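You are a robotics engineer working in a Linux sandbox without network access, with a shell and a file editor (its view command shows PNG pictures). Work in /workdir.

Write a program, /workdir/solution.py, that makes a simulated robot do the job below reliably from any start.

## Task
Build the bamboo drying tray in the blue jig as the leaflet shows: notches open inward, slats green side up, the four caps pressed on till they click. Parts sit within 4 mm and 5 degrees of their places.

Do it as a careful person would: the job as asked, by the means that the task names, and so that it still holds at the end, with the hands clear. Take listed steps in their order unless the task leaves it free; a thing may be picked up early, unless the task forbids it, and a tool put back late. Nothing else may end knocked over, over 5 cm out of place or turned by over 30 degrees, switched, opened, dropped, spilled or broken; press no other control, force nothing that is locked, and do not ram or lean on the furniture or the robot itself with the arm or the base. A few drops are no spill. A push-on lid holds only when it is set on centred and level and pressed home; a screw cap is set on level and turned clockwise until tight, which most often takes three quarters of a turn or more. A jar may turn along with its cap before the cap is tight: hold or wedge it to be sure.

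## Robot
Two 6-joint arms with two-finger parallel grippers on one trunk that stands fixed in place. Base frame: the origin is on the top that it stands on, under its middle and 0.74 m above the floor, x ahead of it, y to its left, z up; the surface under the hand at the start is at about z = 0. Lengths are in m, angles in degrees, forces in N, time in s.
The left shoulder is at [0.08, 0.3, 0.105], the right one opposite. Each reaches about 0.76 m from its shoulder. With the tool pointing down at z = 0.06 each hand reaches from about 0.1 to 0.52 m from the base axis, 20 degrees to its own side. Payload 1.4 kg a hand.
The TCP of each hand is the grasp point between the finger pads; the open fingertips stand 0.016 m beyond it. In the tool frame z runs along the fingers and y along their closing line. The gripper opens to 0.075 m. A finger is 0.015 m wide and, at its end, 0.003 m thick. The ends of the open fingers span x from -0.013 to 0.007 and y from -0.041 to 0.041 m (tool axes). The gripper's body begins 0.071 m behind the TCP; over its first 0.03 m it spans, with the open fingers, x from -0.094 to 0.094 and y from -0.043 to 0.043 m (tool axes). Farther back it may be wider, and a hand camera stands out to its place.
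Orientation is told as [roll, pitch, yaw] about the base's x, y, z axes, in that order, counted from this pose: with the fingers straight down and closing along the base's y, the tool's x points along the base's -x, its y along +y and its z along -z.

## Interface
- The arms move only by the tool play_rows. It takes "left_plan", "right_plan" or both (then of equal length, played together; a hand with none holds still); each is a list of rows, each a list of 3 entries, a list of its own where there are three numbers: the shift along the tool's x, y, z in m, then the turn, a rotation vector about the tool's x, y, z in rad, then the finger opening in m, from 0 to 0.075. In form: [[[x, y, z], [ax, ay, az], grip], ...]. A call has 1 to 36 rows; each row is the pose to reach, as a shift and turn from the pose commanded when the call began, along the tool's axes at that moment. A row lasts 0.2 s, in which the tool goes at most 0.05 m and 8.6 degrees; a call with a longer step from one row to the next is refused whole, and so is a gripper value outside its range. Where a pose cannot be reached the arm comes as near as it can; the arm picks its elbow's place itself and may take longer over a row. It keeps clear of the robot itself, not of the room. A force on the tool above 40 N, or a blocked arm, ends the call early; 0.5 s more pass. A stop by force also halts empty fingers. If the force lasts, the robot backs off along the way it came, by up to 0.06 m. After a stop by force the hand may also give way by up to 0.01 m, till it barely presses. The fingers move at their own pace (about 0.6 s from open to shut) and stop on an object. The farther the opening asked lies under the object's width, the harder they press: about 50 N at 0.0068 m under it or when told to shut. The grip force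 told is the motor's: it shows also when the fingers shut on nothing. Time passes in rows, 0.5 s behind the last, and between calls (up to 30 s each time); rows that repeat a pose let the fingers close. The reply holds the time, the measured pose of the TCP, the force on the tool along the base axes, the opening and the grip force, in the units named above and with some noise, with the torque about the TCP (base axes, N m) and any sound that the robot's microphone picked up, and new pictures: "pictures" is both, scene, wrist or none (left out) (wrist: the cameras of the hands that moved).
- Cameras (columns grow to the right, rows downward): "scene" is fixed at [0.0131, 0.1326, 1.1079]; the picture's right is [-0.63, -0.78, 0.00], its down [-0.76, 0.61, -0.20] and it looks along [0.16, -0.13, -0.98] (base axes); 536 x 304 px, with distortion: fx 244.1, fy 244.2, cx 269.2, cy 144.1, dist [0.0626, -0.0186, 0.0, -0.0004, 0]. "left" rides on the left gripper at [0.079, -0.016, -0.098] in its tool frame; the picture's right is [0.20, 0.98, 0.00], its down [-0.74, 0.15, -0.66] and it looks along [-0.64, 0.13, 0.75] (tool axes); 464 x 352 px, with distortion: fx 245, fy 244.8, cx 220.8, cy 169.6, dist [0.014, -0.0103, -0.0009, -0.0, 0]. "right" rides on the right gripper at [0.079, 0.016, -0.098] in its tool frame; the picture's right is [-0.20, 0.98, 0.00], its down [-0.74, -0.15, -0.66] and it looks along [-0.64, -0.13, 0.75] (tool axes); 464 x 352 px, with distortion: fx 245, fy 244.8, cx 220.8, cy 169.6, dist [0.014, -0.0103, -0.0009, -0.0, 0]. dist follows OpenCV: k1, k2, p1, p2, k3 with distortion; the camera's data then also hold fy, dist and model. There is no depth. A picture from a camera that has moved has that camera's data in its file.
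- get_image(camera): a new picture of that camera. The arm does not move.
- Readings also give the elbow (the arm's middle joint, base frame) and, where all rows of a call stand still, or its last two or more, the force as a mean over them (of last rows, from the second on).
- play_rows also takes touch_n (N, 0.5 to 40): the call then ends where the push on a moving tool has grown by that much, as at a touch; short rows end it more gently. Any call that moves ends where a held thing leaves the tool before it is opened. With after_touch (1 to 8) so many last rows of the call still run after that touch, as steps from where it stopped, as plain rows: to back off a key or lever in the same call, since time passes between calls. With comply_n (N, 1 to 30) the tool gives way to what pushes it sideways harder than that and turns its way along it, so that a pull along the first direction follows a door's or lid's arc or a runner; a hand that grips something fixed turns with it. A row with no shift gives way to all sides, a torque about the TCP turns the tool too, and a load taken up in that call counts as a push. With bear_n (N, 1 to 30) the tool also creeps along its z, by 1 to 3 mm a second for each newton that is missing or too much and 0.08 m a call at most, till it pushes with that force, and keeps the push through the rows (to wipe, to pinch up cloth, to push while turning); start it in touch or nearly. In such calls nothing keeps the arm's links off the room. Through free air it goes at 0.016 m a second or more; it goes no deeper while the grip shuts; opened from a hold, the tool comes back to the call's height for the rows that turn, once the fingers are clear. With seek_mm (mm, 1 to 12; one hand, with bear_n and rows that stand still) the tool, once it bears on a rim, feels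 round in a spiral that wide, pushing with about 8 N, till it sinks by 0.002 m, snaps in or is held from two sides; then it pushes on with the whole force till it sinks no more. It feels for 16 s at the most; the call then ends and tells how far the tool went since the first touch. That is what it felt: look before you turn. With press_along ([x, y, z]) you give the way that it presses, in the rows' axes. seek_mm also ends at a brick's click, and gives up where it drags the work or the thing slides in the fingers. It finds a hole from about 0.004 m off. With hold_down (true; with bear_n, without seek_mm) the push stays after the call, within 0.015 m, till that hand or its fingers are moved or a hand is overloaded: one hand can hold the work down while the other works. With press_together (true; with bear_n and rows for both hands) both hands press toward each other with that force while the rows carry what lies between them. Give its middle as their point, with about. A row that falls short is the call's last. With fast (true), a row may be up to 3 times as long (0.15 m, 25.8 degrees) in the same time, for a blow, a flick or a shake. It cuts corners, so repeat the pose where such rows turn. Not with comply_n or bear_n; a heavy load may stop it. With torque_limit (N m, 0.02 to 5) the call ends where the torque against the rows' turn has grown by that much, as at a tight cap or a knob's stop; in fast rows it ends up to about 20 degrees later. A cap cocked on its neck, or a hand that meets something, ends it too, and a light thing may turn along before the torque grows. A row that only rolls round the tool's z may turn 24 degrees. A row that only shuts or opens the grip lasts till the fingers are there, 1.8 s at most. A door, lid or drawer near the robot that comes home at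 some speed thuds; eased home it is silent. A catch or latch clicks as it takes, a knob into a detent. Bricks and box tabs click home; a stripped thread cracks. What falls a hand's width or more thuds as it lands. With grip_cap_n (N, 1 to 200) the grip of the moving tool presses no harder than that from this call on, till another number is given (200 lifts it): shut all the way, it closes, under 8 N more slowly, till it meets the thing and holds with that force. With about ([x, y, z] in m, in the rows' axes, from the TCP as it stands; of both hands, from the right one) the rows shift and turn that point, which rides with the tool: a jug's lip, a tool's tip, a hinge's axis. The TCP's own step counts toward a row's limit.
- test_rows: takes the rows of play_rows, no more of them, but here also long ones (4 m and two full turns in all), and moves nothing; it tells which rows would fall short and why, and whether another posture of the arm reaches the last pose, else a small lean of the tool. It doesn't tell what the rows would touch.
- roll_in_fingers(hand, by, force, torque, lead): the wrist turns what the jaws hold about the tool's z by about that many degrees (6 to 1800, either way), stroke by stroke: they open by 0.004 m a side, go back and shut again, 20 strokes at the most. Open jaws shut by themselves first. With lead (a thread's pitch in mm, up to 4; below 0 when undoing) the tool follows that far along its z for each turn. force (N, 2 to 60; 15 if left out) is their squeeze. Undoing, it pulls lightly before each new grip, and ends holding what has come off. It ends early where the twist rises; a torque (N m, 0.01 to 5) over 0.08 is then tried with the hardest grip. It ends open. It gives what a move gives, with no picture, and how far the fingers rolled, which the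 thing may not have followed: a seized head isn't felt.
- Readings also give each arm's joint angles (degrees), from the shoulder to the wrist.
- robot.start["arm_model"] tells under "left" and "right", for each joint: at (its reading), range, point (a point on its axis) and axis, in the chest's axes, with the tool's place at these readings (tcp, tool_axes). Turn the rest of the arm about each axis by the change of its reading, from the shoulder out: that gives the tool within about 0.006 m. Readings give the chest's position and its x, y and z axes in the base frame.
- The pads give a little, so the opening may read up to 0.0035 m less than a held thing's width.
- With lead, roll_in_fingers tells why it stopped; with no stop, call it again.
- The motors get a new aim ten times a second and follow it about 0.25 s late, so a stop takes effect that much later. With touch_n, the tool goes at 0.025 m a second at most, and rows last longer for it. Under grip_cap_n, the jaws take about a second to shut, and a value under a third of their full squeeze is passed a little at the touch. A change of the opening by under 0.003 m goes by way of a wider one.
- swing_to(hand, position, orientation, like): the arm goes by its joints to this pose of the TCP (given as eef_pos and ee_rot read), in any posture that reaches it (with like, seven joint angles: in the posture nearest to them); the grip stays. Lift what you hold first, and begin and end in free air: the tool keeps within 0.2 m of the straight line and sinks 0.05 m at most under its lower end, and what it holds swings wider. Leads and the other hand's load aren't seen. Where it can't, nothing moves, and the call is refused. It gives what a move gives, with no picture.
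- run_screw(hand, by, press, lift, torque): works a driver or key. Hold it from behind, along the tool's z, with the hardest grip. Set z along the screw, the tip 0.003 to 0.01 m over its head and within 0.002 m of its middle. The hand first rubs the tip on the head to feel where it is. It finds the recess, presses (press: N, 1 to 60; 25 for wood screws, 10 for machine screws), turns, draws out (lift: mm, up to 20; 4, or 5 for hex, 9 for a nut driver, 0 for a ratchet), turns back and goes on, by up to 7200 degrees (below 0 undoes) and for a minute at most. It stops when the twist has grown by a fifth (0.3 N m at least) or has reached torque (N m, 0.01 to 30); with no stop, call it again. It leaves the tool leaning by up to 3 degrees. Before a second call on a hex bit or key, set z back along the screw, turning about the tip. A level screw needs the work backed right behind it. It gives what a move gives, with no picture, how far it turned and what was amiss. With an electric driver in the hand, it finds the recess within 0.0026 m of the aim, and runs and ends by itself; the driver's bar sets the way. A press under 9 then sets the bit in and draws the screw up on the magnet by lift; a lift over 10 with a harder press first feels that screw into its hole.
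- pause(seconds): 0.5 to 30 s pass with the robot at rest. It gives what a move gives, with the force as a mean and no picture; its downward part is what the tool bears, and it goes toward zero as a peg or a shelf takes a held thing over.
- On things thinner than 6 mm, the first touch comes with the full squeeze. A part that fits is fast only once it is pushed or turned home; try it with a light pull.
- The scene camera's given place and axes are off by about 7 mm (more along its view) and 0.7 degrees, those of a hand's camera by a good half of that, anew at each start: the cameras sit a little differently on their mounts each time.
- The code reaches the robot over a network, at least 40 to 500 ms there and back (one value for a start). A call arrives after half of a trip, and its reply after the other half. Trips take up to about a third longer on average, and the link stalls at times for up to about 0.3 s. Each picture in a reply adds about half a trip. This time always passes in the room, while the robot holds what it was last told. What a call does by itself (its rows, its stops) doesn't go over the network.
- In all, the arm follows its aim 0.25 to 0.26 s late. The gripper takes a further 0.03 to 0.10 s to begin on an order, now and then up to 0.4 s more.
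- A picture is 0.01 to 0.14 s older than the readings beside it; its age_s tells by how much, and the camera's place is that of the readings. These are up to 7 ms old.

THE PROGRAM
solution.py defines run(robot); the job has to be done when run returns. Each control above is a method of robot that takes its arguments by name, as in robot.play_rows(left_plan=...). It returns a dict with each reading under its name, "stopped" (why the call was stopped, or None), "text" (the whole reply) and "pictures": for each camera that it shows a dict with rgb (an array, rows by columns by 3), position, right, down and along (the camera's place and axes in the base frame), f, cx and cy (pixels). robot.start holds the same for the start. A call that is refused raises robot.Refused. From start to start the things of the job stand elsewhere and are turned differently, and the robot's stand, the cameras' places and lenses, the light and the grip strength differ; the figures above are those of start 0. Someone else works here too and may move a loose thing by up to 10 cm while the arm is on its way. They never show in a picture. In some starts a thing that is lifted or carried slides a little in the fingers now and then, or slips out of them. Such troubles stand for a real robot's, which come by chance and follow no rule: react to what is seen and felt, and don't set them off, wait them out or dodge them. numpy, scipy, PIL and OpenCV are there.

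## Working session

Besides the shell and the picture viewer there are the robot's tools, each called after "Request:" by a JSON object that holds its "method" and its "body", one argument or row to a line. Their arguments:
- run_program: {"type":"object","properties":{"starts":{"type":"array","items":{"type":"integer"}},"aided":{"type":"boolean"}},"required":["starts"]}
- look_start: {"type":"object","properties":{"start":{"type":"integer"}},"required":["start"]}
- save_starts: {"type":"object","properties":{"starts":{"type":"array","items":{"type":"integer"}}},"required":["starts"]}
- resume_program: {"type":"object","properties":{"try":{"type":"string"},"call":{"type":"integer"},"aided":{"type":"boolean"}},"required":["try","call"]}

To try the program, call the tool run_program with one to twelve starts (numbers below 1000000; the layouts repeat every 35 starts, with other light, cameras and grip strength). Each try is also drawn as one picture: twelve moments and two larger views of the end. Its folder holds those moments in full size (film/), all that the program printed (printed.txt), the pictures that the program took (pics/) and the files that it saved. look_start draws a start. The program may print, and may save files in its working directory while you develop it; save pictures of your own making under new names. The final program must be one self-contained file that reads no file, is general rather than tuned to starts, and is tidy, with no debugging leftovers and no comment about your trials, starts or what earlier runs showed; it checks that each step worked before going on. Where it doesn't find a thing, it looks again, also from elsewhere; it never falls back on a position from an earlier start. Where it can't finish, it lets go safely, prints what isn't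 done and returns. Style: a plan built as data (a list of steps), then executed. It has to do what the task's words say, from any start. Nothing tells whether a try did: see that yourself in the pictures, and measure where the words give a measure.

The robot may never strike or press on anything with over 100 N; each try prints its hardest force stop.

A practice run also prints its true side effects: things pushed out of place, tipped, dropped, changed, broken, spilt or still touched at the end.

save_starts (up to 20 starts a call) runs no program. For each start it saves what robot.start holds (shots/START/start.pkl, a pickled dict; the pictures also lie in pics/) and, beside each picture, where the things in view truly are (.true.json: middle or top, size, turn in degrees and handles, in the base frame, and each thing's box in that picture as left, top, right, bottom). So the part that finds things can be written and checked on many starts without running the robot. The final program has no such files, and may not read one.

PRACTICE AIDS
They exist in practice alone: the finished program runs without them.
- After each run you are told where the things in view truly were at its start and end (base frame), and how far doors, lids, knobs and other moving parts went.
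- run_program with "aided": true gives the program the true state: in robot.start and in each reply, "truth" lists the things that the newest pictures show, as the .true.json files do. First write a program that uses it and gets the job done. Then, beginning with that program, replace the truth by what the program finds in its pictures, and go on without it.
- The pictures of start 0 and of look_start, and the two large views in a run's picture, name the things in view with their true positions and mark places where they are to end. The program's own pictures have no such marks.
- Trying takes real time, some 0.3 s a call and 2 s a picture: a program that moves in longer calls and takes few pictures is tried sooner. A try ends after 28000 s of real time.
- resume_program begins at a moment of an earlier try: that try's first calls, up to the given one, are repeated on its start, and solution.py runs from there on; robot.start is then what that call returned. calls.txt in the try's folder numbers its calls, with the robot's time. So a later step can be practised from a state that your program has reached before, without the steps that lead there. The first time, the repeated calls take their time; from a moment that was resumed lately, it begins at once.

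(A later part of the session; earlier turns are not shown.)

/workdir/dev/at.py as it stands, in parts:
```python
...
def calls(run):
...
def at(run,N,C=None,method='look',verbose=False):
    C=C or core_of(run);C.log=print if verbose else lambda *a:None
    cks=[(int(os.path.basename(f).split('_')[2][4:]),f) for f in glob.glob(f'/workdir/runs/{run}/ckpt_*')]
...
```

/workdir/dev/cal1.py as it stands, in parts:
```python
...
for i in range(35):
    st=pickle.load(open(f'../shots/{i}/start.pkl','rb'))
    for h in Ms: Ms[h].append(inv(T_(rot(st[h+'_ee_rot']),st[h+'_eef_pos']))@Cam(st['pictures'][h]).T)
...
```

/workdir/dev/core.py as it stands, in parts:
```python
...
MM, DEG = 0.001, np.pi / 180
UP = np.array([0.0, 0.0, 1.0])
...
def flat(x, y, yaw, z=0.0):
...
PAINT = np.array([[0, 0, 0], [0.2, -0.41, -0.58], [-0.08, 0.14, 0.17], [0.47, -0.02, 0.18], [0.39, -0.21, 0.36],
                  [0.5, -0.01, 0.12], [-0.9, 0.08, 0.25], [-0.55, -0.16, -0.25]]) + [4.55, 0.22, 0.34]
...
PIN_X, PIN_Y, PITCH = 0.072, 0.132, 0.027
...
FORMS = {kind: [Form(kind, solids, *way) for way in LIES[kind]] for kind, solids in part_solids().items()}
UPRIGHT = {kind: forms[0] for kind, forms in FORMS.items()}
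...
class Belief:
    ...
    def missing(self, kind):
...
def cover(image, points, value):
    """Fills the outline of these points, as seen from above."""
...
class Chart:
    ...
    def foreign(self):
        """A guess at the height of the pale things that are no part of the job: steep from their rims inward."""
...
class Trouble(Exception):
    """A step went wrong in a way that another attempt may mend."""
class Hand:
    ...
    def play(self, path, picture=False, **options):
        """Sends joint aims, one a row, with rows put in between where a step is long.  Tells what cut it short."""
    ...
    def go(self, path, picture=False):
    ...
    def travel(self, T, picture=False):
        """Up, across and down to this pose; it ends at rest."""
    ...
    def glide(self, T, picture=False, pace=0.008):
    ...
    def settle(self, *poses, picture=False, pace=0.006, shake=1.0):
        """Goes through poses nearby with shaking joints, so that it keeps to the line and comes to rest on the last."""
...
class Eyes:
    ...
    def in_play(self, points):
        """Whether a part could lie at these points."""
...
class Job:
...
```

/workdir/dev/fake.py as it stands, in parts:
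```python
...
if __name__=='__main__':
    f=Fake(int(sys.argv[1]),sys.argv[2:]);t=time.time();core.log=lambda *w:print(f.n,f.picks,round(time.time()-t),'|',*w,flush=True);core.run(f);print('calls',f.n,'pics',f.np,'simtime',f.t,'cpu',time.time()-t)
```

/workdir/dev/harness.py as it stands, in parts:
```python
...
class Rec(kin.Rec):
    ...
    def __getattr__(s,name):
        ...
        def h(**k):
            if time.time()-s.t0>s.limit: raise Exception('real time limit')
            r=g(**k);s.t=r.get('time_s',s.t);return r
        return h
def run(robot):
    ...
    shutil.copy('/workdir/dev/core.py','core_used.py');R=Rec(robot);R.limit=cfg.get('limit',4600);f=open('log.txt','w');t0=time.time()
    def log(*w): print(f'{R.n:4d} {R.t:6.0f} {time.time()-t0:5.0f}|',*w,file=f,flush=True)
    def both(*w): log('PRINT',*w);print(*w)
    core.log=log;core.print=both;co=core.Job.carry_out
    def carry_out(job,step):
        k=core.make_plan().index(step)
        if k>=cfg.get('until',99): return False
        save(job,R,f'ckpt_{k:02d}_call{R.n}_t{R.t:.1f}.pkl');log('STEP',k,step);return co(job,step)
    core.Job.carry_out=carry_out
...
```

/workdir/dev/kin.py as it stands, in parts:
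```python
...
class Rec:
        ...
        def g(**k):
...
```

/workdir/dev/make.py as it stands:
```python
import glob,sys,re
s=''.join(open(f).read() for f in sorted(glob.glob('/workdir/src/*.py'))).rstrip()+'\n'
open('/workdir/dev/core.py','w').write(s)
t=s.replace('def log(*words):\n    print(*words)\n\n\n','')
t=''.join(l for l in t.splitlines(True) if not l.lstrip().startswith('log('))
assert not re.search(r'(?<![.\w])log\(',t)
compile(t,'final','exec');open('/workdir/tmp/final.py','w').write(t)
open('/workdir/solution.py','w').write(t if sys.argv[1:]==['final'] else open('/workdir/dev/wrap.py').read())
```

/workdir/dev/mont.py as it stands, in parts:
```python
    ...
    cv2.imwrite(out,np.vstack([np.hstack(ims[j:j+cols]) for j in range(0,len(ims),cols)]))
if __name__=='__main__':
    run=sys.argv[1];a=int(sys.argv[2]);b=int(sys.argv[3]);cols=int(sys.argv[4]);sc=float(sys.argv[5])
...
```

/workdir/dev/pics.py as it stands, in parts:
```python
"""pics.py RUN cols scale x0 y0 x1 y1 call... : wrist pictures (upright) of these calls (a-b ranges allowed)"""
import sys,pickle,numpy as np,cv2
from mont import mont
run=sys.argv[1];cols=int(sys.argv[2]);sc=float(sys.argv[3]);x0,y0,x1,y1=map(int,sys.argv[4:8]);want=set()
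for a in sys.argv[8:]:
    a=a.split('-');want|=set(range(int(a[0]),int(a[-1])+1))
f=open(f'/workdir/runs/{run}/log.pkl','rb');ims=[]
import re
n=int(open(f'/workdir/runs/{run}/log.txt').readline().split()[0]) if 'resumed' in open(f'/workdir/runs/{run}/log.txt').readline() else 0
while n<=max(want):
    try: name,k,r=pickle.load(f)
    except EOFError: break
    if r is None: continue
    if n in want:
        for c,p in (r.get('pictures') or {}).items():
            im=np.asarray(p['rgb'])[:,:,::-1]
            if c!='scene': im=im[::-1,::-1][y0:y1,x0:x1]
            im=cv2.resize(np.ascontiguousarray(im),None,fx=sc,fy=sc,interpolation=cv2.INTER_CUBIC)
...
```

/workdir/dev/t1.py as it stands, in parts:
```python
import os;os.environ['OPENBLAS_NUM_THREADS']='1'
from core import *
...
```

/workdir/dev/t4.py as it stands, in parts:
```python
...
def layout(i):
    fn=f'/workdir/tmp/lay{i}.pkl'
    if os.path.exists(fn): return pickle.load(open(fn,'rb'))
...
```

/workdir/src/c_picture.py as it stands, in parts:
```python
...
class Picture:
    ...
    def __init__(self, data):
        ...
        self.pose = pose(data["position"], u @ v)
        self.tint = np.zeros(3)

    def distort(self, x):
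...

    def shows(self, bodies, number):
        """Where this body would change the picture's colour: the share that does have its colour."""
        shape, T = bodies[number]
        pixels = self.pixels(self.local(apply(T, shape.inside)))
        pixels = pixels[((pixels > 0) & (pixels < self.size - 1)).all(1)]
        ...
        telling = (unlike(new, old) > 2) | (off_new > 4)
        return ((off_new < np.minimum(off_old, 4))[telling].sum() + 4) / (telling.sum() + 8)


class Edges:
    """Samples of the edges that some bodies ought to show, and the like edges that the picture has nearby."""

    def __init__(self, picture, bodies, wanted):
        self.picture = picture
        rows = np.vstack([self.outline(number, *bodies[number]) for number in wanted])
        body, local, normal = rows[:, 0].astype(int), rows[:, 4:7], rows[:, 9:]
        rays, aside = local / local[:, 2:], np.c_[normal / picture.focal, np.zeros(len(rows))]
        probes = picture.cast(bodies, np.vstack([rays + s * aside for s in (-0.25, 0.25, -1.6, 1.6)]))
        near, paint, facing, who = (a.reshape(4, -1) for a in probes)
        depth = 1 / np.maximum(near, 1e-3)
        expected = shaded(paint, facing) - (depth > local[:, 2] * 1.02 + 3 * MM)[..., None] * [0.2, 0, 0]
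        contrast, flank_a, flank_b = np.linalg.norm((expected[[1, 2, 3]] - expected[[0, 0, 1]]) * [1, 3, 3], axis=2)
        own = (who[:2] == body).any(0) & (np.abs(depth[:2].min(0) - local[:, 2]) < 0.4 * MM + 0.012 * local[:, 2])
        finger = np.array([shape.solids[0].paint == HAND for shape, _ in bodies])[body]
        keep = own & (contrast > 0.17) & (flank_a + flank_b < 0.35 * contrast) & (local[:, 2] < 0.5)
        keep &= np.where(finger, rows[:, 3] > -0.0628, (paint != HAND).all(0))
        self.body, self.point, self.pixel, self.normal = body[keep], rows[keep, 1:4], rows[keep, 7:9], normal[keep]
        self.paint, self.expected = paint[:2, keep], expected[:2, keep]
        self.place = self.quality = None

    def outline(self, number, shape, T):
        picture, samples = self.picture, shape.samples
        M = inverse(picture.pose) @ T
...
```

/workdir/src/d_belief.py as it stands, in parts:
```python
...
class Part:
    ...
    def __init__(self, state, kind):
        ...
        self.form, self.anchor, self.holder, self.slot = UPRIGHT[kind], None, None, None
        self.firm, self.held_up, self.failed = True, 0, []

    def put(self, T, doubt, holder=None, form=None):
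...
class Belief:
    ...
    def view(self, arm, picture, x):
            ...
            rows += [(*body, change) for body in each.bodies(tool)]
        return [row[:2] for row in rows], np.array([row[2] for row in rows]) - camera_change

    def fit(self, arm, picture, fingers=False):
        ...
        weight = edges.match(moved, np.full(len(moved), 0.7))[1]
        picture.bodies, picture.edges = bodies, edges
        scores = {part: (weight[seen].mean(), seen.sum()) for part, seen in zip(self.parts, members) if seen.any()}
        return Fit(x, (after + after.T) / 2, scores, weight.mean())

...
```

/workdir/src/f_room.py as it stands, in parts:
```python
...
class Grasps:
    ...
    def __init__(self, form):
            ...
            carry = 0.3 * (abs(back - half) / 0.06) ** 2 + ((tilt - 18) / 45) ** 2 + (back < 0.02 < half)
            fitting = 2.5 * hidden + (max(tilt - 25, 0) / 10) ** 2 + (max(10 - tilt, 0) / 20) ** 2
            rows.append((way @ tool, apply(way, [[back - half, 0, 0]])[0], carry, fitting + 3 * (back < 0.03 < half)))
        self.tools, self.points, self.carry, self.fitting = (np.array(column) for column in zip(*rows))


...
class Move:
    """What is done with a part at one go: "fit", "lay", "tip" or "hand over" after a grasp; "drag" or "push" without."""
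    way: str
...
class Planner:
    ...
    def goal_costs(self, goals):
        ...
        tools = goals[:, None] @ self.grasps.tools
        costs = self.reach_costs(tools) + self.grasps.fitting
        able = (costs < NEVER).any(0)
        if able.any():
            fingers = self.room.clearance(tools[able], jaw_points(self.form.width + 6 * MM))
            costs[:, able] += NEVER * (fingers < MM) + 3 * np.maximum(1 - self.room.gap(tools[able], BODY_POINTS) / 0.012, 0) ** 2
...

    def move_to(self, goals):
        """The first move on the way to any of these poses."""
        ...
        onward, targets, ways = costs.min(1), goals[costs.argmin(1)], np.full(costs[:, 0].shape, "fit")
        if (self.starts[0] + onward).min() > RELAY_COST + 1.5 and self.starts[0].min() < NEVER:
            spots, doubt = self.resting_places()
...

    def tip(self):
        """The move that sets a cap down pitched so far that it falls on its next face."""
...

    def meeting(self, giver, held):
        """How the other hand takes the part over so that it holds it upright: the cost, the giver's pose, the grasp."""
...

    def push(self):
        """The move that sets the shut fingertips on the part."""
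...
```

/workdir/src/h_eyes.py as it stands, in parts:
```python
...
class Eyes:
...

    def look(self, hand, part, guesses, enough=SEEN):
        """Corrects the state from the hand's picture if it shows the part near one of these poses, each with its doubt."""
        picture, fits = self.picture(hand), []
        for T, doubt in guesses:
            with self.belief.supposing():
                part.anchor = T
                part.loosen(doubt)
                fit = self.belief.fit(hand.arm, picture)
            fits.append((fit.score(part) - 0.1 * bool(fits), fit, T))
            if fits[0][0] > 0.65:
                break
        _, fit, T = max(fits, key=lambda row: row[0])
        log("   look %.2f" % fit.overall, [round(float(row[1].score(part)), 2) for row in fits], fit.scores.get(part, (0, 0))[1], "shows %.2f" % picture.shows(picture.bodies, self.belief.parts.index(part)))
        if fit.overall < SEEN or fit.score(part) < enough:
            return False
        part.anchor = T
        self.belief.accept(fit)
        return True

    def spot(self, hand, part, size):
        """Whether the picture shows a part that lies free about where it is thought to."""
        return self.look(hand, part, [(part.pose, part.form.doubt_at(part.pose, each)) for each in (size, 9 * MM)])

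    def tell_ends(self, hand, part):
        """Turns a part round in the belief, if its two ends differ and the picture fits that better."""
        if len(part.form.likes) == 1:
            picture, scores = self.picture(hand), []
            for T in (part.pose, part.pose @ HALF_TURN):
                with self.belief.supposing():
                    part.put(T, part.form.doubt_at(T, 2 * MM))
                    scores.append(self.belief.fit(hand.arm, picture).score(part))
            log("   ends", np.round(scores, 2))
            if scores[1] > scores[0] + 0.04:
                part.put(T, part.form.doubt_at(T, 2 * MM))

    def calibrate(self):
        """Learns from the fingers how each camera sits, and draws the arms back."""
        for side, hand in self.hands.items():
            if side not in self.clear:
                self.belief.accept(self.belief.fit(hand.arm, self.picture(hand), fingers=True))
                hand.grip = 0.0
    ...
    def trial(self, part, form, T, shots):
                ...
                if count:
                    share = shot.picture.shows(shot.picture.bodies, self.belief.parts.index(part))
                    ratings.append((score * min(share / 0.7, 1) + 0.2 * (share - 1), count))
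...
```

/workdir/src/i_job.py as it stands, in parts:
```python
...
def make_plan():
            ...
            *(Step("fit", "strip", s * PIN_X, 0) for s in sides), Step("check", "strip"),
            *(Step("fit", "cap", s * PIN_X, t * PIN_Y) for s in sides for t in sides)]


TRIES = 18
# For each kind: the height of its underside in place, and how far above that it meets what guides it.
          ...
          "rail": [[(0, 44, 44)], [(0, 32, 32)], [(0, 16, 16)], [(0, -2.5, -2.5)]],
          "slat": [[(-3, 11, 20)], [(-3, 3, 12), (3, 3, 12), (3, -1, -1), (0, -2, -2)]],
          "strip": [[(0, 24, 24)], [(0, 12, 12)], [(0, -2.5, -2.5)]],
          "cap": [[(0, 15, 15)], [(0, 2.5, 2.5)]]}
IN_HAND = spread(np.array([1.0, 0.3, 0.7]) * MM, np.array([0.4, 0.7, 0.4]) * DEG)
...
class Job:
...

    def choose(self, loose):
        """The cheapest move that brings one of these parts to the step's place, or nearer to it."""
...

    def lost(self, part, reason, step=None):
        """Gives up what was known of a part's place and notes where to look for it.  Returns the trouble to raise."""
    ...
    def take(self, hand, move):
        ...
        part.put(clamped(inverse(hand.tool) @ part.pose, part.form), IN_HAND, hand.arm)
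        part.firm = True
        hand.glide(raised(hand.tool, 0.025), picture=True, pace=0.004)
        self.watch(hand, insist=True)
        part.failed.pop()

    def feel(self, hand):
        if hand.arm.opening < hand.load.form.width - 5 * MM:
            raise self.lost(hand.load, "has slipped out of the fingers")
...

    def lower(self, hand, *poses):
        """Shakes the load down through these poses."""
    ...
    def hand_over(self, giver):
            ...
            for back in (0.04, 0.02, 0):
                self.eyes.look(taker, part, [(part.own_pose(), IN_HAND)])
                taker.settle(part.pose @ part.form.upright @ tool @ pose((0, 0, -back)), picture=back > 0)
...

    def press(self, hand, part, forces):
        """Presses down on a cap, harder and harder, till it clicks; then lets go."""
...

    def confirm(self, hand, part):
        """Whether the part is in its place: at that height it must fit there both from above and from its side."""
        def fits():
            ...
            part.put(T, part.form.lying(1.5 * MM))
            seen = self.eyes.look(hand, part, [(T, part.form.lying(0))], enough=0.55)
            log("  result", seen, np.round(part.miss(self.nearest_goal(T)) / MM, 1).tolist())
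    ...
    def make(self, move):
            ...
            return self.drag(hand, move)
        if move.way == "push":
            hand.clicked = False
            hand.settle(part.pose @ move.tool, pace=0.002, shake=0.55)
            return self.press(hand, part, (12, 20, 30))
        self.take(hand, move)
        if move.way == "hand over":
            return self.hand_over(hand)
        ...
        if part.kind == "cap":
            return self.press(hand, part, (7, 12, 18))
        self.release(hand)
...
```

View /workdir/tmp/a015.png

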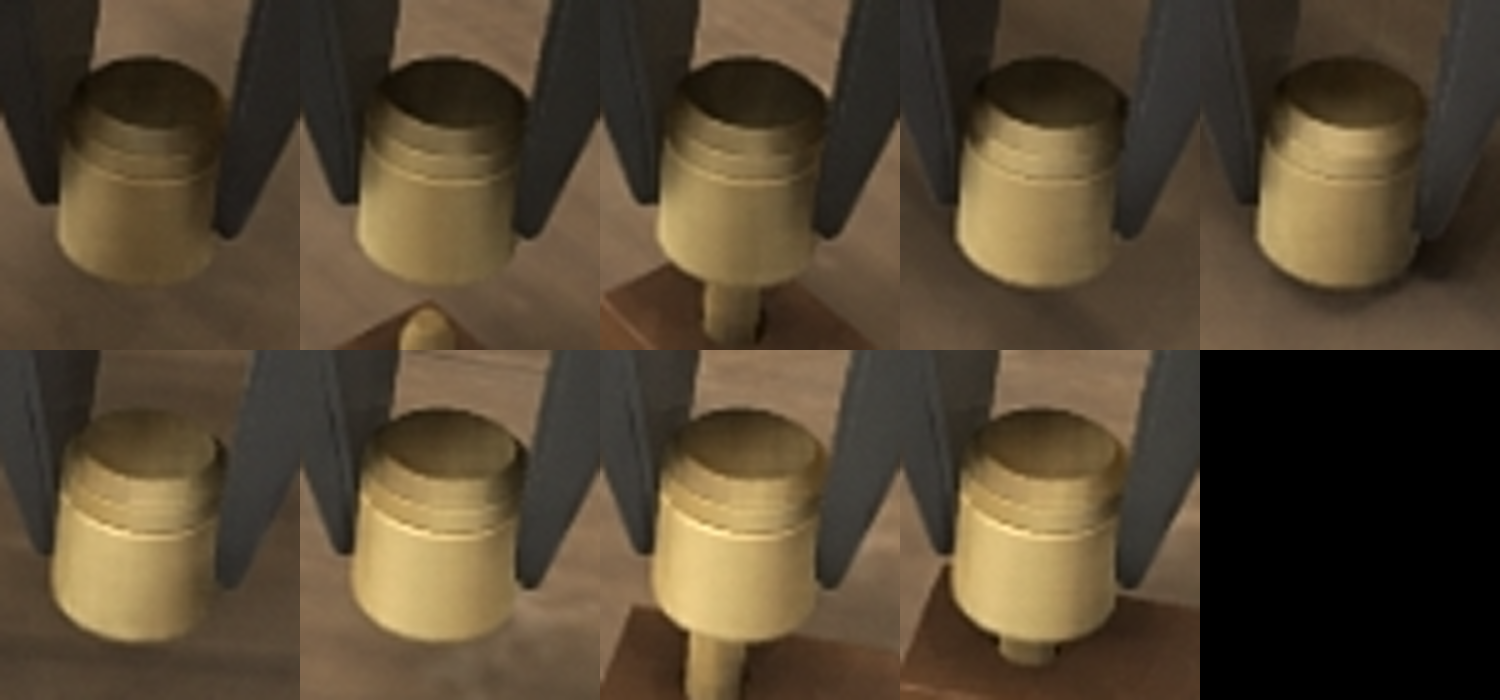

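```bash
cd /workdir; cp -r src tmp/src_013; cat > tmp/edit1.py <<'E'
import re
def sub(fn,a,b,n=1):
    fn='/workdir/src/'+fn;s=open(fn).read();assert s.count(a)==n,(fn,a,s.count(a));open(fn,'w').write(s.replace(a,b))

# ---- pictures
sub('c_picture.py','''    def shows(self, bodies, number):
        """Where this body would change the picture's colour: the share that does have its colour."""
        shape, T = bodies[number]
''','''    def shows(self, number):
        """Where this body would change the picture's colour: the share that does have its colour."""
        bodies, (shape, T) = self.bodies, self.bodies[number]
''')
sub('c_picture.py','''        self.tint = np.zeros(3)
''','''        self.tint, self.bodies = np.zeros(3), []
''')
sub('c_picture.py','''/ (telling.sum() + 8)
''','''/ (telling.sum() + 8)

    def offset(self, number, form):
        """How far along its length this body has to go to cover just the stretch that shows its colour."""
        shape, T = self.bodies[number]
        count = round(form.length / MM)
        line = np.c_[(np.arange(count + 200) - count / 2 - 99.5) * MM, np.tile([0, shape.inside[0, 2]], (count + 200, 1))]
        local = self.local(apply(T, np.vstack([line + [0, y, 0] for y in (-2.5 * MM, 0, 2.5 * MM)])))
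        pixels, depth = self.pixels(local), np.maximum(local[:, 2], MM)
        near, paint, facing, _ = self.cast(self.bodies[:number] + self.bodies[number + 1:], local / depth[:, None])
        visible = (depth > 0.03) & (near * depth < 1) & ((pixels > 0) & (pixels < self.size - 1)).all(1)
        seen = colours(self.sample(pixels[None])[0]) - self.tint
        telling = np.clip(unlike(seen, shaded(paint, facing)) - unlike(seen, PAINT[form.paint], 1.0), -2, 2) * visible
        shifts = np.arange(-100, 101)
        return shifts[(np.convolve(telling.reshape(3, -1).mean(0), np.ones(count), "valid") - 0.3 * np.abs(shifts)).argmax()] * MM

    def moved_since(self, earlier, pixel):
        """Whether what an earlier picture showed round this pixel has shifted."""
        def detail(picture, size):
            light = colours(picture.image)[..., 0].astype(np.float32)
            return cv2.getRectSubPix(light - cv2.GaussianBlur(light, (0, 0), 4), size, pixel)

        match = cv2.matchTemplate(detail(self, (31, 57)), detail(earlier, (19, 29)), cv2.TM_CCOEFF_NORMED)
        log("   patch", round(float(match.max()), 2), round(float(match[12:17, 4:9].max()), 2), np.unravel_index(match.argmax(), match.shape))
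        return match.max() > match[12:17, 4:9].max() + 0.1
''')
# ---- belief
sub('d_belief.py','''        return [row[:2] for row in rows], np.array([row[2] for row in rows]) - camera_change
''','''        picture.bodies = [row[:2] for row in rows]
        return picture.bodies, np.array([row[2] for row in rows]) - camera_change
''')
sub('d_belief.py','''        picture.bodies, picture.edges = bodies, edges
''','''        log("", picture.__dict__.update(edges=edges), quiet=True)
''')
sub('d_belief.py','''        self.firm, self.held_up, self.failed = True, 0, []
''','''        self.firm, self.held_up, self.failed, self.as_taken = True, 0, [], None
''')
# ---- eyes
s=open('/workdir/src/h_eyes.py').read()
a=s.index('    def look(self');b=s.index('    def tell_ends')
s=s[:a]+'''    def look(self, hand, part, guesses, enough=SEEN):
        """Corrects the state from the hand's picture if it shows the part near one of these poses.

        Each guess is a pose, its doubt, and by how much better it must fit than the first.
        """
        picture, number, fits = self.picture(hand), self.belief.parts.index(part), []

        def attempt(T, doubt, handicap):
            with self.belief.supposing():
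                part.anchor = T
                part.loosen(doubt)
                self.belief.state.loosen(hand.arm.play, spread([0.3 * DEG * (handicap > 0)] * 6))
                fit = self.belief.fit(hand.arm, picture)
                offset = picture.offset(number, part.form) if part.kind != "cap" else 0
                shifted = part.own_pose(fit.mean) @ pose((offset, 0, 0)), doubt + spread([MM] * 3, [0] * 3), handicap
            fits.append((fit.score(part) - handicap, fit, T, abs(offset) > 2.5 * MM and shifted))
            log("    try", round(fit.score(part), 2), "offset", round(offset / MM), "shows %.2f" % picture.shows(number))
            return fit.score(part)

        for guess in guesses:
            if attempt(*guess) > 0.65 + 2 * guess[2]:
                break
        shifted = max(fits, key=lambda row: row[0])[3]
        if shifted:
            attempt(*shifted)
        _, fit, T, _ = max(fits, key=lambda row: row[0])
        log("   look %.2f" % fit.overall, [round(float(row[1].score(part)), 2) for row in fits], "took", [row[1] for row in fits].index(fit), fit.scores.get(part, (0, 0))[1])
        if fit.overall < SEEN or fit.score(part) < enough:
            return False
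        part.anchor = T
        self.belief.accept(fit)
        return True

    def spot(self, hand, part, size):
        """Whether the picture shows a part that lies free about where it is thought to."""
        return self.look(hand, part, [(part.pose, part.form.doubt_at(part.pose, each), handicap)
                                      for each, handicap in ((size, 0), (size, 0.04), (9 * MM, 0.1))])

    def has_shifted(self, hand, part):
        """Whether a small part looks otherwise in the fingers than it did when it was taken."""
        picture = self.picture(hand)
        picture.pose = hand.arm.camera(self.belief.state.mean)[0]
        middle = picture.pixels(picture.local(apply(part.pose, [0.65 * part.form.height * UP])))[0]
        return picture.moved_since(part.as_taken, middle)

'''+s[b:]
open('/workdir/src/h_eyes.py','w').write(s)
sub('h_eyes.py','shot.picture.shows(shot.picture.bodies, self.belief.parts.index(part))','shot.picture.shows(self.belief.parts.index(part))')

# ---- planner
sub('f_room.py','''            fitting = 2.5 * hidden + (max(tilt - 25, 0) / 10) ** 2 + (max(10 - tilt, 0) / 20) ** 2
''','''            fitting = 2.5 * hidden + (max(tilt - (15 if form.round else 25), 0) / 10) ** 2 + (max(10 - tilt, 0) / 20) ** 2
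''')
sub('f_room.py','''"hand over" after a grasp; "drag" or "push" without."""''','''"hand over" or "press" after a grasp;
    "drag" or "steady" with the shut fingertips."""''')
sub('f_room.py','''"fit", "lay", "tip" or "hand over"''','''"fit", "lay", "tip", "hand over"''')
sub('f_room.py','''        costs = self.reach_costs(tools) + self.grasps.fitting
''','''        costs = self.reach_costs(tools) + self.grasps.fitting
        if self.form.round:
            costs += [(arm.joints(tools)[0][..., 5] / (50 * DEG)) ** 2 for arm in self.arms]
''')
s=open('/workdir/src/f_room.py').read()
a=s.index('    def move_to(self');b=s.index('        if (self.starts[0] + onward).min() > RELAY_COST')
s=s[:a]+'''    def barred(self, side):
        """A cost for each arm that rules out all but this one, if one is named."""
        return np.array([[NEVER * (side not in (None, arm.side))] for arm in self.arms])

    def move_to(self, goals, side=None):
        """The first move on the way to any of these poses, where the hand on this side is to fit the part."""
        if not self.form.tipped:
            way, costs = "fit", self.goal_costs(goals) + self.barred(side)[:, None]
        elif self.form.kind == "cap":
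            way, (goals, costs) = "tip", self.tipping()
        else:
            return self.hand_over()
        onward, targets, ways = costs.min(1), goals[costs.argmin(1)], np.full(costs[:, 0].shape, way)
'''+s[b:]
a=s.index('    def tip(self');b=s.index('    def meeting(self')
s=s[:a]+'''    def tipping(self):
        """Poses in which a cap is pitched so far that it falls on its next face, and the costs of setting it there."""
        spots, doubt = self.resting_places()
        pitched = pose(axes=turn((0, -62 * DEG, 0)))
        targets = spots @ raised(pitched, MM - apply(pitched, self.form.corners())[:, 2].min())
        doubt += 5 * np.linalg.norm(spots[:, :2, 3], axis=1)
        return targets, self.reach_costs(targets[:, None] @ self.grasps.tools) + doubt[:, None]

'''+s[b:]
a=s.index('    def push(self')
s=s[:a]+'''    def touch(self, way, tools, costs):
        """The cheapest move that sets the shut fingertips on the part, with one of these poses of the tool."""
        world = self.part.pose @ tools
        body = np.minimum(self.own.gap(world, BODY_POINTS), self.room.gap(world, BODY_POINTS))
        costs = costs + self.reach_costs(world) + 3 * np.maximum(1 - body / 0.012, 0) ** 2
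        costs += NEVER * (self.room.clearance(world, jaw_points(0)) < 0)
        arm, k = at = np.unravel_index(costs.argmin(), costs.shape)
        return Move(way, costs[at], self.part, self.arms[arm].side, tools[k])

    def steady(self, side, other):
        """The move with which the hand on this side holds a strip down, well away from the other hand's pose."""
        tips, shifts = Grasps(UPRIGHT["cap"]), np.array([-0.09, -0.06, -0.03, 0.03, 0.06, 0.09])
        tools = np.vstack([pose((x, 0, self.form.height - TIP_HEIGHT["cap"])) @ tips.tools for x in shifts])
        world = self.part.pose @ tools
        apart = cKDTree(apply(other, BODY_POINTS)).query(apply(world, BODY_CORNERS))[0].min(1)
        costs = np.tile(tips.carry, len(shifts)) + 10 * np.maximum(1 - apart / 0.12, 0) ** 2 + NEVER * (apart < 0.04)
        return self.touch("steady", tools, costs - 8 * np.linalg.norm(world[:, :2, 3] - other[:2, 3], axis=1) + self.barred(side))

    def drag(self):
        """The move that draws the part out of a tight spot, under the shut fingertips."""
        tools = raised(self.grasps.tools, self.form.height - TIP_HEIGHT[self.form.kind])
        move, T, outline = self.touch("drag", tools, 5 * self.grasps.carry), self.part.pose, self.form.underside() + 5 * MM * UP
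        ways = 0.03 * UPRIGHT["cap"].likes[:, :3, 0]
        room = sum(self.room.clearance(np.array([pose(share * way) @ T for way in ways]), outline, 0.03) for share in (0.3, 0.6, 1))
        move.target = pose(ways[room.argmax()]) @ T
        return move


'''
open('/workdir/src/f_room.py','w').write(s)

# ---- job
sub('i_job.py','''            *(Step("fit", "cap", s * PIN_X, t * PIN_Y) for s in sides for t in sides)]''','''            *(Step("fit", "cap", s * PIN_X, -t * PIN_Y) for t in sides for s in sides)]''')
sub('i_job.py','TRIES = 18','TRIES = 26')
sub('i_job.py','(3, -1, -1), (0, -2, -2)]]','(3, -1, -1), (0, -2, -2), (0, -0.3, -0.3)]]')
sub('i_job.py','''"cap": [[(0, 15, 15)], [(0, 2.5, 2.5)]]}''','''"cap": [[(0, 15, 15)], [(0, 0.5, 0.5)]]}''')
s=open('/workdir/src/i_job.py').read()
a=s.index('    def choose(self');b=s.index('    def lost(self')
s=s[:a]+'''    def loose_strip(self):
        """The strip under the step's cap, if no cap holds it yet: pressed at one end, it would seesaw."""
        if self.step.kind == "cap" and all(cap.slot.x != self.step.x for cap in self.placed("cap")):
            return next(strip for strip in self.placed("strip") if strip.slot.x == self.step.x)
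        return None

    def choose(self, loose):
        """The cheapest move that brings one of these parts to the step's place, or nearer to it."""
        goals, side = self.goals(), "right" if self.loose_strip() else None
        for part in loose:
            if part.form is UPRIGHT["cap"] and (np.abs(part.miss(goals[0])) < 5 * MM).all():
                planner = self.planner(part)
                return planner.move("press", planner.barred(side) + planner.grasps.fitting)
        first = [part for part in loose if part is self.in_work or part.pose[2, 3] > 5 * MM]
        planners = sorted(map(self.planner, first or loose), key=lambda planner: (planner.starts[0] + planner.barred(side) / 200).min())[:2]
        if planners[0].starts[0].min() > DRAG_COST and planners[0].drag().cost < DRAG_COST:
            return planners[0].drag()
        return min((planner.move_to(goals, side) for planner in planners), key=lambda move: move.cost)

'''+s[b:]
a=s.index('        part.firm = True\n');b=s.index('    def lower(self')
s=s[:a]+'''        part.firm, part.as_taken = True, self.eyes.picture(hand) if part.kind == "cap" else None
        if move.way != "press":
            hand.glide(raised(hand.tool, 0.025), picture=True, pace=0.004)
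            self.watch(hand, insist=True)
        part.failed.pop()

    def feel(self, hand):
        if hand.arm.opening < hand.load.form.width - 5 * MM:
            raise self.lost(hand.load, "has slipped out of the fingers")

    def watch(self, hand, insist=False):
        """Measures how the part sits in the hand.  Once it has slid it must be taken anew before it is fitted."""
        self.feel(hand)
        part, before = hand.load, hand.load.own_pose()
        slid = [(pose((0, 0, 3 * MM)) @ pivot(angle) @ before, SLIDE, 0.1) for angle in (0, -8, 8, -16, 16, -25, 25)]
        if not part.as_taken:
            part.firm &= self.eyes.look(hand, part, [(before, CREEP, 0)] + slid)
        elif self.eyes.has_shifted(hand, part):
            self.eyes.look(hand, part, slid[:3])
            part.firm, part.as_taken = False, self.eyes.picture(hand)
        else:
            self.eyes.look(hand, part, [(before, CREEP, 0)], enough=0)
        change = part.own_pose() @ inverse(before)
        log("   in hand", np.round(step_to(pose(PAD), change @ pose(PAD)) * np.repeat([1 / MM, 1 / DEG], 3), 1))
        part.firm &= np.linalg.norm(apply(change, [PAD]) - PAD) < 3 * MM and change[2, 2] > np.cos(6 * DEG)
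        if insist and not part.firm:
            raise Trouble(f"the {part.kind} does not sit in the fingers as it was taken")

'''+s[b:]
a=s.index('    def press(self');b=s.index('    def confirm(self')
s=s[:a]+'''    def steady_strip(self, hand):
        """While this hand is over its pin, sets the other's fingertips on the strip if that is still loose."""
        strip = self.loose_strip()
        move = strip and self.planner(strip).steady("left", hand.tool)
        log("  steady", move and (round(move.cost, 1), (strip.pose @ move.tool)[:3, 3].round(3), round(np.degrees(np.arccos(-move.tool[2, 2])))))
        if move and move.cost < NEVER:
            helper = self.hands[move.side]
            helper.grip = 0.0
            helper.travel(raised(strip.pose @ move.tool, 0.025), picture=True)
            self.eyes.look(helper, strip, [(strip.pose, strip.form.lying(0), 0)])
            helper.settle(raised(strip.pose @ move.tool, -3 * MM), pace=0.003, shake=0.55)

    def press(self, hand, part):
        """Presses a cap down till it clicks, easing off between the tries; then lets go."""
        for force in (7, 12, 9, 16, 22):
            if not hand.clicked:
                self.lower(hand, raised(self.nearest_goal(part.pose), 3 * MM))
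            if not hand.clicked:
                hand.play([hand.aim] * 14, bear_n=force, press_along=(-hand.tool[2, :3]).tolist())
                log("  bear", force, np.round(part.miss(self.goals()[0])[0] / MM, 1), "lean", np.round(part.pose[:2, 2] / DEG, 1), np.round(hand.tool[:3, 3] / MM, 1), hand.clicked)
        self.release(hand)
        if not hand.clicked:
            self.unclicked.append(self.step)
            if self.unclicked.count(self.step) < 3:
                raise Trouble("the cap did not click")
            print("Not done: no click was heard at the step to", self.step)
        part.put(self.goals()[0], part.form.lying(MM))
        part.slot = self.step

'''+s[b:]
open('/workdir/src/i_job.py','w').write(s)
sub('i_job.py','''        if move.way == "push":
            hand.clicked = False
            hand.settle(part.pose @ move.tool, pace=0.002, shake=0.55)
            return self.press(hand, part, (12, 20, 30))
        self.take(hand, move)
''','''        if move.way == "press":
            self.steady_strip(hand)
        self.take(hand, move)
        hand.clicked = False
        if move.way == "press":
            return self.press(hand, part)
''')
sub('i_job.py','return self.press(hand, part, (7, 12, 18))','return self.press(hand, part)')
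sub('i_job.py','''        self.watch(hand, insist=True)
        for attempt in range(6):
            self.line_up(hand, lambda: at(hover[0]))
            hand.clicked = False
''','''        self.watch(hand, insist=True)
        self.steady_strip(hand)
        for attempt in range(4):
            self.line_up(hand, lambda: at(hover[0]))
''')
sub('i_job.py','[(part.own_pose(), IN_HAND)]','[(part.own_pose(), IN_HAND, 0)]')
sub('i_job.py','[(T, part.form.lying(0))]','[(T, part.form.lying(0), 0)]')
sub('i_job.py','''def log(*words):
    print(*words)
''','''def log(*words, quiet=False):
    quiet or print(*words)
''')
E
python3 tmp/edit1.py && python3 - <<'E'
s=open('/workdir/dev/make.py').read()
s=s.replace("""'def log(*words):\\n    print(*words)\\n\\n\\n'""","""'def log(*words, quiet=False):\\n    quiet or print(*words)\\n\\n\\n'""")
open('/workdir/dev/make.py','w').write(s)
s=open('/workdir/dev/harness.py').read()
s=s.replace("def log(*w): print(","def log(*w,quiet=False): quiet or print(")
s=s.replace("    def carry_out(job,step):\n        k=core.make_plan().index(step)\n","    def carry_out(job,step):\n        k=core.make_plan().index(step)\n        if k in cfg.get('skip',[]): return True\n")
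s=s.replace("            r=g(**k);s.t=","            if s.f.tell()>30e6: s.f=open(f'log{s.n:04d}.pkl','wb')\n            r=g(**k);s.t=")
open('/workdir/dev/harness.py','w').write(s)
s=open('/workdir/dev/at.py').read()
s=s.replace("""    f=open(f'/workdir/runs/{run}/log.pkl','rb')
    while True:
        try: name,k,r=pickle.load(f)
        except EOFError: return
        if r is not None: yield n,name,k,r;n+=1
""","""    for fn in sorted(glob.glob(f'/workdir/runs/{run}/log*.pkl')):
        f=open(fn,'rb')
        while True:
            try: name,k,r=pickle.load(f)
            except EOFError: break
            if r is not None: yield n,name,k,r;n+=1
""").replace("lambda *a:None","lambda *a,**k:None").replace("C.log=print if verbose","C.log=(lambda *a,quiet=False:quiet or print(*a)) if verbose")
open('/workdir/dev/at.py','w').write(s)
s=open('/workdir/dev/fake.py').read()
s=s.replace("core.log=lambda *w:print(","core.log=lambda *w,quiet=False:quiet or print(")
open('/workdir/dev/fake.py','w').write(s)
open('/workdir/dev/pics.py','w').write('''"""pics.py RUN cols scale x0 y0 x1 y1 call... : wrist pictures (upright) of these calls (a-b ranges allowed)"""
import sys,numpy as np,cv2
from mont import mont
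from at import calls
run=sys.argv[1];cols=int(sys.argv[2]);sc=float(sys.argv[3]);x0,y0,x1,y1=map(int,sys.argv[4:8]);want=set();ims=[]
for a in sys.argv[8:]:
    a=a.split('-');want|=set(range(int(a[0]),int(a[-1])+1))
for n,name,k,r in calls(run):
    if n>max(want): break
    if n in want:
        for c,p in (r.get('pictures') or {}).items():
            im=np.asarray(p['rgb'])[:,:,::-1]
            if c!='scene': im=im[::-1,::-1][y0:y1,x0:x1]
            im=cv2.resize(np.ascontiguousarray(im),None,fx=sc,fy=sc,interpolation=cv2.INTER_CUBIC)
            cv2.putText(im,f'{n} {c}',(3,14),0,0.5,(0,255,255),1);ims.append(im)
mont(ims,'/workdir/tmp/a.png',cols,1)
''')
E
python3 dev/make.py && ls tmp/lay*.pkl | wc -l; sed -n '/    def make(self/,/    # ---- the steps/p' src/i_job.py
```

```text
35
    def make(self, move):
        hand, part = self.approach(move), move.part
        if move.way == "drag":
            return self.drag(hand, move)
        if move.way == "press":
            self.steady_strip(hand)
        self.take(hand, move)
        hand.clicked = False
        if move.way == "press":
            return self.press(hand, part)
        if move.way == "hand over":
            return self.hand_over(hand)
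        if move.way != "fit":
            return self.lay_down(hand, move.target)
        if not self.insert(hand, move.target):
            self.put_aside(hand)
            raise self.lost(part, "does not go in")
        if part.kind == "cap":
            return self.press(hand, part)
        self.release(hand)
        if not self.confirm(hand, part):
            raise self.lost(part, "is not seen in its place")
        return None

    # ---- the steps: each tells whether it is done, and else gets nearer to that
```

```bash
cd /workdir/dev; cat > s3.py <<'E'
"""steady + tipping feasibility on true layouts"""
import os;os.environ['OPENBLAS_NUM_THREADS']='1'
import sys,pickle,time,core
from core import *
core.log=lambda *a,**k:None
def built(i):
    W,tb,bare,fo=pickle.load(open(f'/workdir/tmp/lay{i}.pkl','rb'))
    class R: start=pickle.load(open(f'../shots/{i}/start.pkl','rb'))
    J=Job(R)
    for a in J.belief.arms.values(): a.anchor=W
    J.eyes.bare[:]=bare;J.eyes.foreign[:]=fo
    for k,T in tb:
        if k!='cap': cover(J.eyes.bare,apply(T,UPRIGHT[k].corners(.014)),1)
    for st in make_plan():
        if st.action=='fit' and st.kind!='cap':
            p=J.belief.missing(st.kind)[0];T=J.goals(st)[0];p.put(T,p.form.lying(MM));p.slot=st
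    return J,W,tb
if __name__=='__main__':
  rng=np.random.default_rng(0)
  for i in map(int,sys.argv[2:]):
    J,W,tb=built(i);out=[];cap=J.belief.missing('cap')[0]
    if sys.argv[1]=='steady':
      for st in make_plan()[-4:-2]:
        J.step=st;cap.put(flat(.05,-.22,0),cap.form.lying(MM));m=J.planner(cap).move_to(J.goals(),'right');tool=m.target@m.tool
        s=J.loose_strip();h=J.planner(s).steady('left',tool);H=s.pose@h.tool
        out.append('%s %.1f t%.0f | hold %.1f y%.3f t%.0f q%s'%(m.way,m.cost,np.degrees(np.arccos(-tool[2,2])),h.cost,H[1,3],np.degrees(np.arccos(-H[2,2])),np.degrees(J.hands['left'].arm.joints(H)[0]).round().astype(int)))
    else:
      J.step=make_plan()[-1]
      while len(out)<6:
        T=flat(*rng.uniform([-.2,-.35,-np.pi],[.35,.3,np.pi]))
        if (np.abs(T[:2,3])<[.115,.168]).all() or not J.eyes.in_play(T[:3,3]): continue
        f=1 if len(out)<5 else 2;cap.put(T,cap.form.lying(MM),form=FORMS['cap'][f]);ws=[]
        for _ in range(4):
            m=J.choose([cap]);ws.append('%s%.0f'%(m.way[0]+m.side[0],m.cost))
            if m.way!='lay' or m.cost>=NEVER: break
            cap.put(m.target,cap.form.lying(MM))
        out.append('%s %s'%((inverse(W)@T)[:2,3].round(2),'>'.join(ws)))
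    print(i,inverse(W)[:2,3].round(2),' || '.join(out),flush=True)
E
(timeout 500 python3 s3.py steady $(seq 0 34) > ../tmp/o1.txt 2>&1 &) ; timeout 300 python3 s3.py tip 0 3 10 5 20 25; sleep 20; cat ../tmp/o1.txt
```

```text
0 [ 0.23 -0.11] [ 0.38 -0.28] tr1 || [0.04 0.07] tr1001 || [0.37 0.02] tl2 || [0.55 0.07] tr1 || [ 0.51 -0.43] tr1 || [0.13 0.11] tl1
3 [ 0.35 -0.3 ] [ 0.22 -0.21] dr6 || [ 0.49 -0.4 ] tr1 || [ 0.53 -0.4 ] tr1 || [ 0.55 -0.31] lr4>tr1 || [ 0.42 -0.07] tr1 || [ 0.48 -0.43] tr3
10 [ 0.34 -0.21] [ 0.63 -0.41] lr4>tr1 || [ 0.19 -0.01] tl1 || [0.27 0.01] tr1 || [ 0.32 -0.46] tr1 || [ 0.58 -0.41] tr1 || [ 0.36 -0.43] tr1
5 [ 0.29 -0.05] [ 0.41 -0.2 ] tr3 || [0.2  0.22] tl2 || [0.15 0.01] lr4>tr1 || [0.34 0.22] tl1 || [ 0.61 -0.32] tr1001 || [0.6  0.23] tl1
20 [ 0.35 -0.19] [0.62 0.1 ] tl1 || [0.23 0.09] tl1 || [ 0.6  -0.23] tr1001 || [0.59 0.06] ll5>tr1 || [ 0.17 -0.06] tl1 || [ 0.16 -0.07] tr1
25 [ 0.33 -0.1 ] [ 0.55 -0.11] tr2 || [0.17 0.1 ] tl2 || [ 0.44 -0.28] tr1 || [ 0.62 -0.3 ] tr1 || [ 0.58 -0.08] ll9>tr1 || [0.36 0.08] tl1
0 [ 0.23 -0.11] fit 0.0 t10 | hold -1.8 y0.090 t20 q[-54  24  86  61  18 -63] || fit 2.0 t10 | hold -1.8 y0.094 t28 q[-70  -1 119  35  -9  18]
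1 [ 0.34 -0.02] fit 0.0 t10 | hold -1.8 y0.090 t20 q[-35  26  84  55  14 -43] || fit 0.0 t10 | hold -1.7 y0.090 t20 q[-51   4 112  54  17 -60]
2 [ 0.32 -0.01] fit 0.0 t10 | hold -1.8 y0.090 t20 q[-36  21  91  54  14 -44] || fit 0.0 t10 | hold -1.7 y0.090 t20 q[-53   0 116  55  18 -62]
3 [ 0.35 -0.3 ] fit 0.0 t10 | hold -1.1 y0.097 t51 q[-48  55  46  35 -31  30] || fit 0.1 t10 | hold 998.3 y0.091 t20 q[-68  67  14  83  12 -36]
4 [ 0.29 -0.08] fit 0.0 t10 | hold -1.8 y0.090 t20 q[-46  27  82  59  16 -54] || fit 0.9 t10 | hold -1.8 y0.090 t20 q[-64   7 108  52  16 -52]
5 [ 0.29 -0.05] fit 0.0 t10 | hold -1.8 y0.090 t20 q[-42  22  89  56  16 -50] || fit 0.5 t10 | hold -1.8 y0.093 t20 q[-56   0 116  47 -11  33]
6 [ 0.35 -0.01] fit 0.0 t10 | hold -1.8 y0.090 t20 q[-33  27  82  56  14 -42] || fit 0.0 t10 | hold -1.7 y0.090 t20 q[-49   5 111  53  17 -57]
7 [ 0.34 -0.12] fit 0.1 t10 | hold -1.8 y0.093 t20 q[-42  42  58  66 -15  47] || fit 0.4 t10 | hold -1.7 y0.090 t20 q[-60  22  88  62  19 -69]
8 [ 0.33 -0.2 ] fit 0.0 t10 | hold -1.8 y0.094 t28 q[-48  44  56  53 -10  19] || fit 0.6 t10 | hold -1.6 y0.095 t36 q[-58  24  89  42 -28  46]
9 [ 0.27 -0.06] fit 0.0 t10 | hold -1.8 y0.090 t20 q[-46  20  92  56  16 -54] || fit 0.9 t10 | hold -1.5 y0.096 t42 q[-54 -18 138  23 -23  29]
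10 [ 0.34 -0.21] fit 0.0 t10 | hold -1.8 y0.094 t28 q[-48  49  47  57 -10  20] || fit 0.4 t10 | hold -1.6 y0.095 t36 q[-57  27  85  44 -28  47]
11 [ 0.34 -0.29] fit 0.0 t10 | hold -1.3 y0.096 t47 q[-48  54  45  41 -29  31] || fit 0.1 t10 | hold 998.2 y0.090 t20 q[-69  67  14  89  17 -57]
12 [0.34 0.  ] fit 0.0 t10 | hold -1.8 y0.090 t20 q[-32  23  88  54  13 -41] || fit 0.0 t10 | hold -1.7 y0.090 t20 q[-48   0 115  53  17 -57]
13 [ 0.34 -0.  ] fit 0.0 t10 | hold -1.8 y0.090 t20 q[-33  23  87  54  13 -41] || fit 0.0 t10 | hold -1.7 y0.090 t20 q[-49   1 115  53  17 -57]
14 [ 0.34 -0.11] fit 0.1 t10 | hold -1.8 y0.090 t20 q[-44  40  61  66  16 -52] || fit 0.4 t10 | hold -1.7 y0.090 t20 q[-60  20  92  61  19 -69]
15 [0.34 0.01] fit 0.0 t10 | hold -1.8 y0.090 t20 q[-32  22  89  53  13 -40] || fit 0.0 t10 | hold -1.7 y0.090 t20 q[-48  -1 116  53  17 -56]
16 [ 0.31 -0.08] fit 0.0 t10 | hold -1.8 y0.090 t20 q[-44  32  74  61  16 -52] || fit 0.5 t10 | hold -1.6 y0.095 t36 q[-51  -2 122  30 -22  33]
17 [ 0.29 -0.17] fit 0.0 t10 | hold -1.8 y0.093 t20 q[-50  43  56  65 -13  38] || fit 1.2 t10 | hold -1.6 y0.095 t36 q[-67   9 111  23  -2   3]
18 [ 0.35 -0.02] fit 0.0 t10 | hold -1.8 y0.090 t20 q[-34  28  80  56  14 -42] || fit 0.0 t10 | hold -1.7 y0.090 t20 q[-49   6 110  54  17 -58]
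19 [ 0.31 -0.13] fit 0.0 t10 | hold -1.8 y0.093 t20 q[-45  39  64  63 -14  43] || fit 0.8 t10 | hold -1.6 y0.095 t36 q[-57   6 114  28 -19  28]
20 [ 0.35 -0.19] fit 0.0 t10 | hold -1.8 y0.094 t28 q[-46  46  53  55 -11  21] || fit 0.3 t10 | hold -1.7 y0.094 t28 q[-61  23  89  39  -4   8]
21 [ 0.33 -0.01] fit 0.0 t10 | hold -1.8 y0.090 t20 q[-34  22  89  54  14 -42] || fit 0.0 t10 | hold -1.7 y0.090 t20 q[-51   0 115  54  17 -59]
22 [ 0.33 -0.01] fit 0.0 t10 | hold -1.8 y0.090 t20 q[-35  23  87  54  14 -43] || fit 0.0 t10 | hold -1.7 y0.090 t20 q[-51   2 114  54  17 -60]
23 [ 0.27 -0.05] fit 0.0 t10 | hold -1.8 y0.090 t20 q[-44  19  93  55  16 -52] || fit 0.7 t10 | hold -1.5 y0.096 t42 q[-50 -18 138  25 -25  32]
24 [ 0.33 -0.1 ] fit 0.1 t10 | hold -1.8 y0.090 t20 q[-44  37  67  64  16 -52] || fit 0.6 t10 | hold -1.7 y0.090 t20 q[-61  17  95  60  19 -69]
25 [ 0.33 -0.1 ] fit 0.1 t10 | hold -1.8 y0.090 t20 q[-44  38  65  65  16 -52] || fit 0.4 t10 | hold -1.7 y0.090 t20 q[-60  18  95  60  19 -68]
26 [ 0.28 -0.04] fit 0.0 t10 | hold -1.8 y0.090 t20 q[-42  19  94  55  16 -51] || fit 0.6 t10 | hold -1.5 y0.096 t42 q[-48 -19 138  26 -27  34]
27 [ 0.33 -0.  ] fit 0.0 t10 | hold -1.8 y0.090 t20 q[-33  22  89  53  13 -41] || fit 0.0 t10 | hold -1.7 y0.090 t20 q[-50   0 116  53  17 -58]
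```

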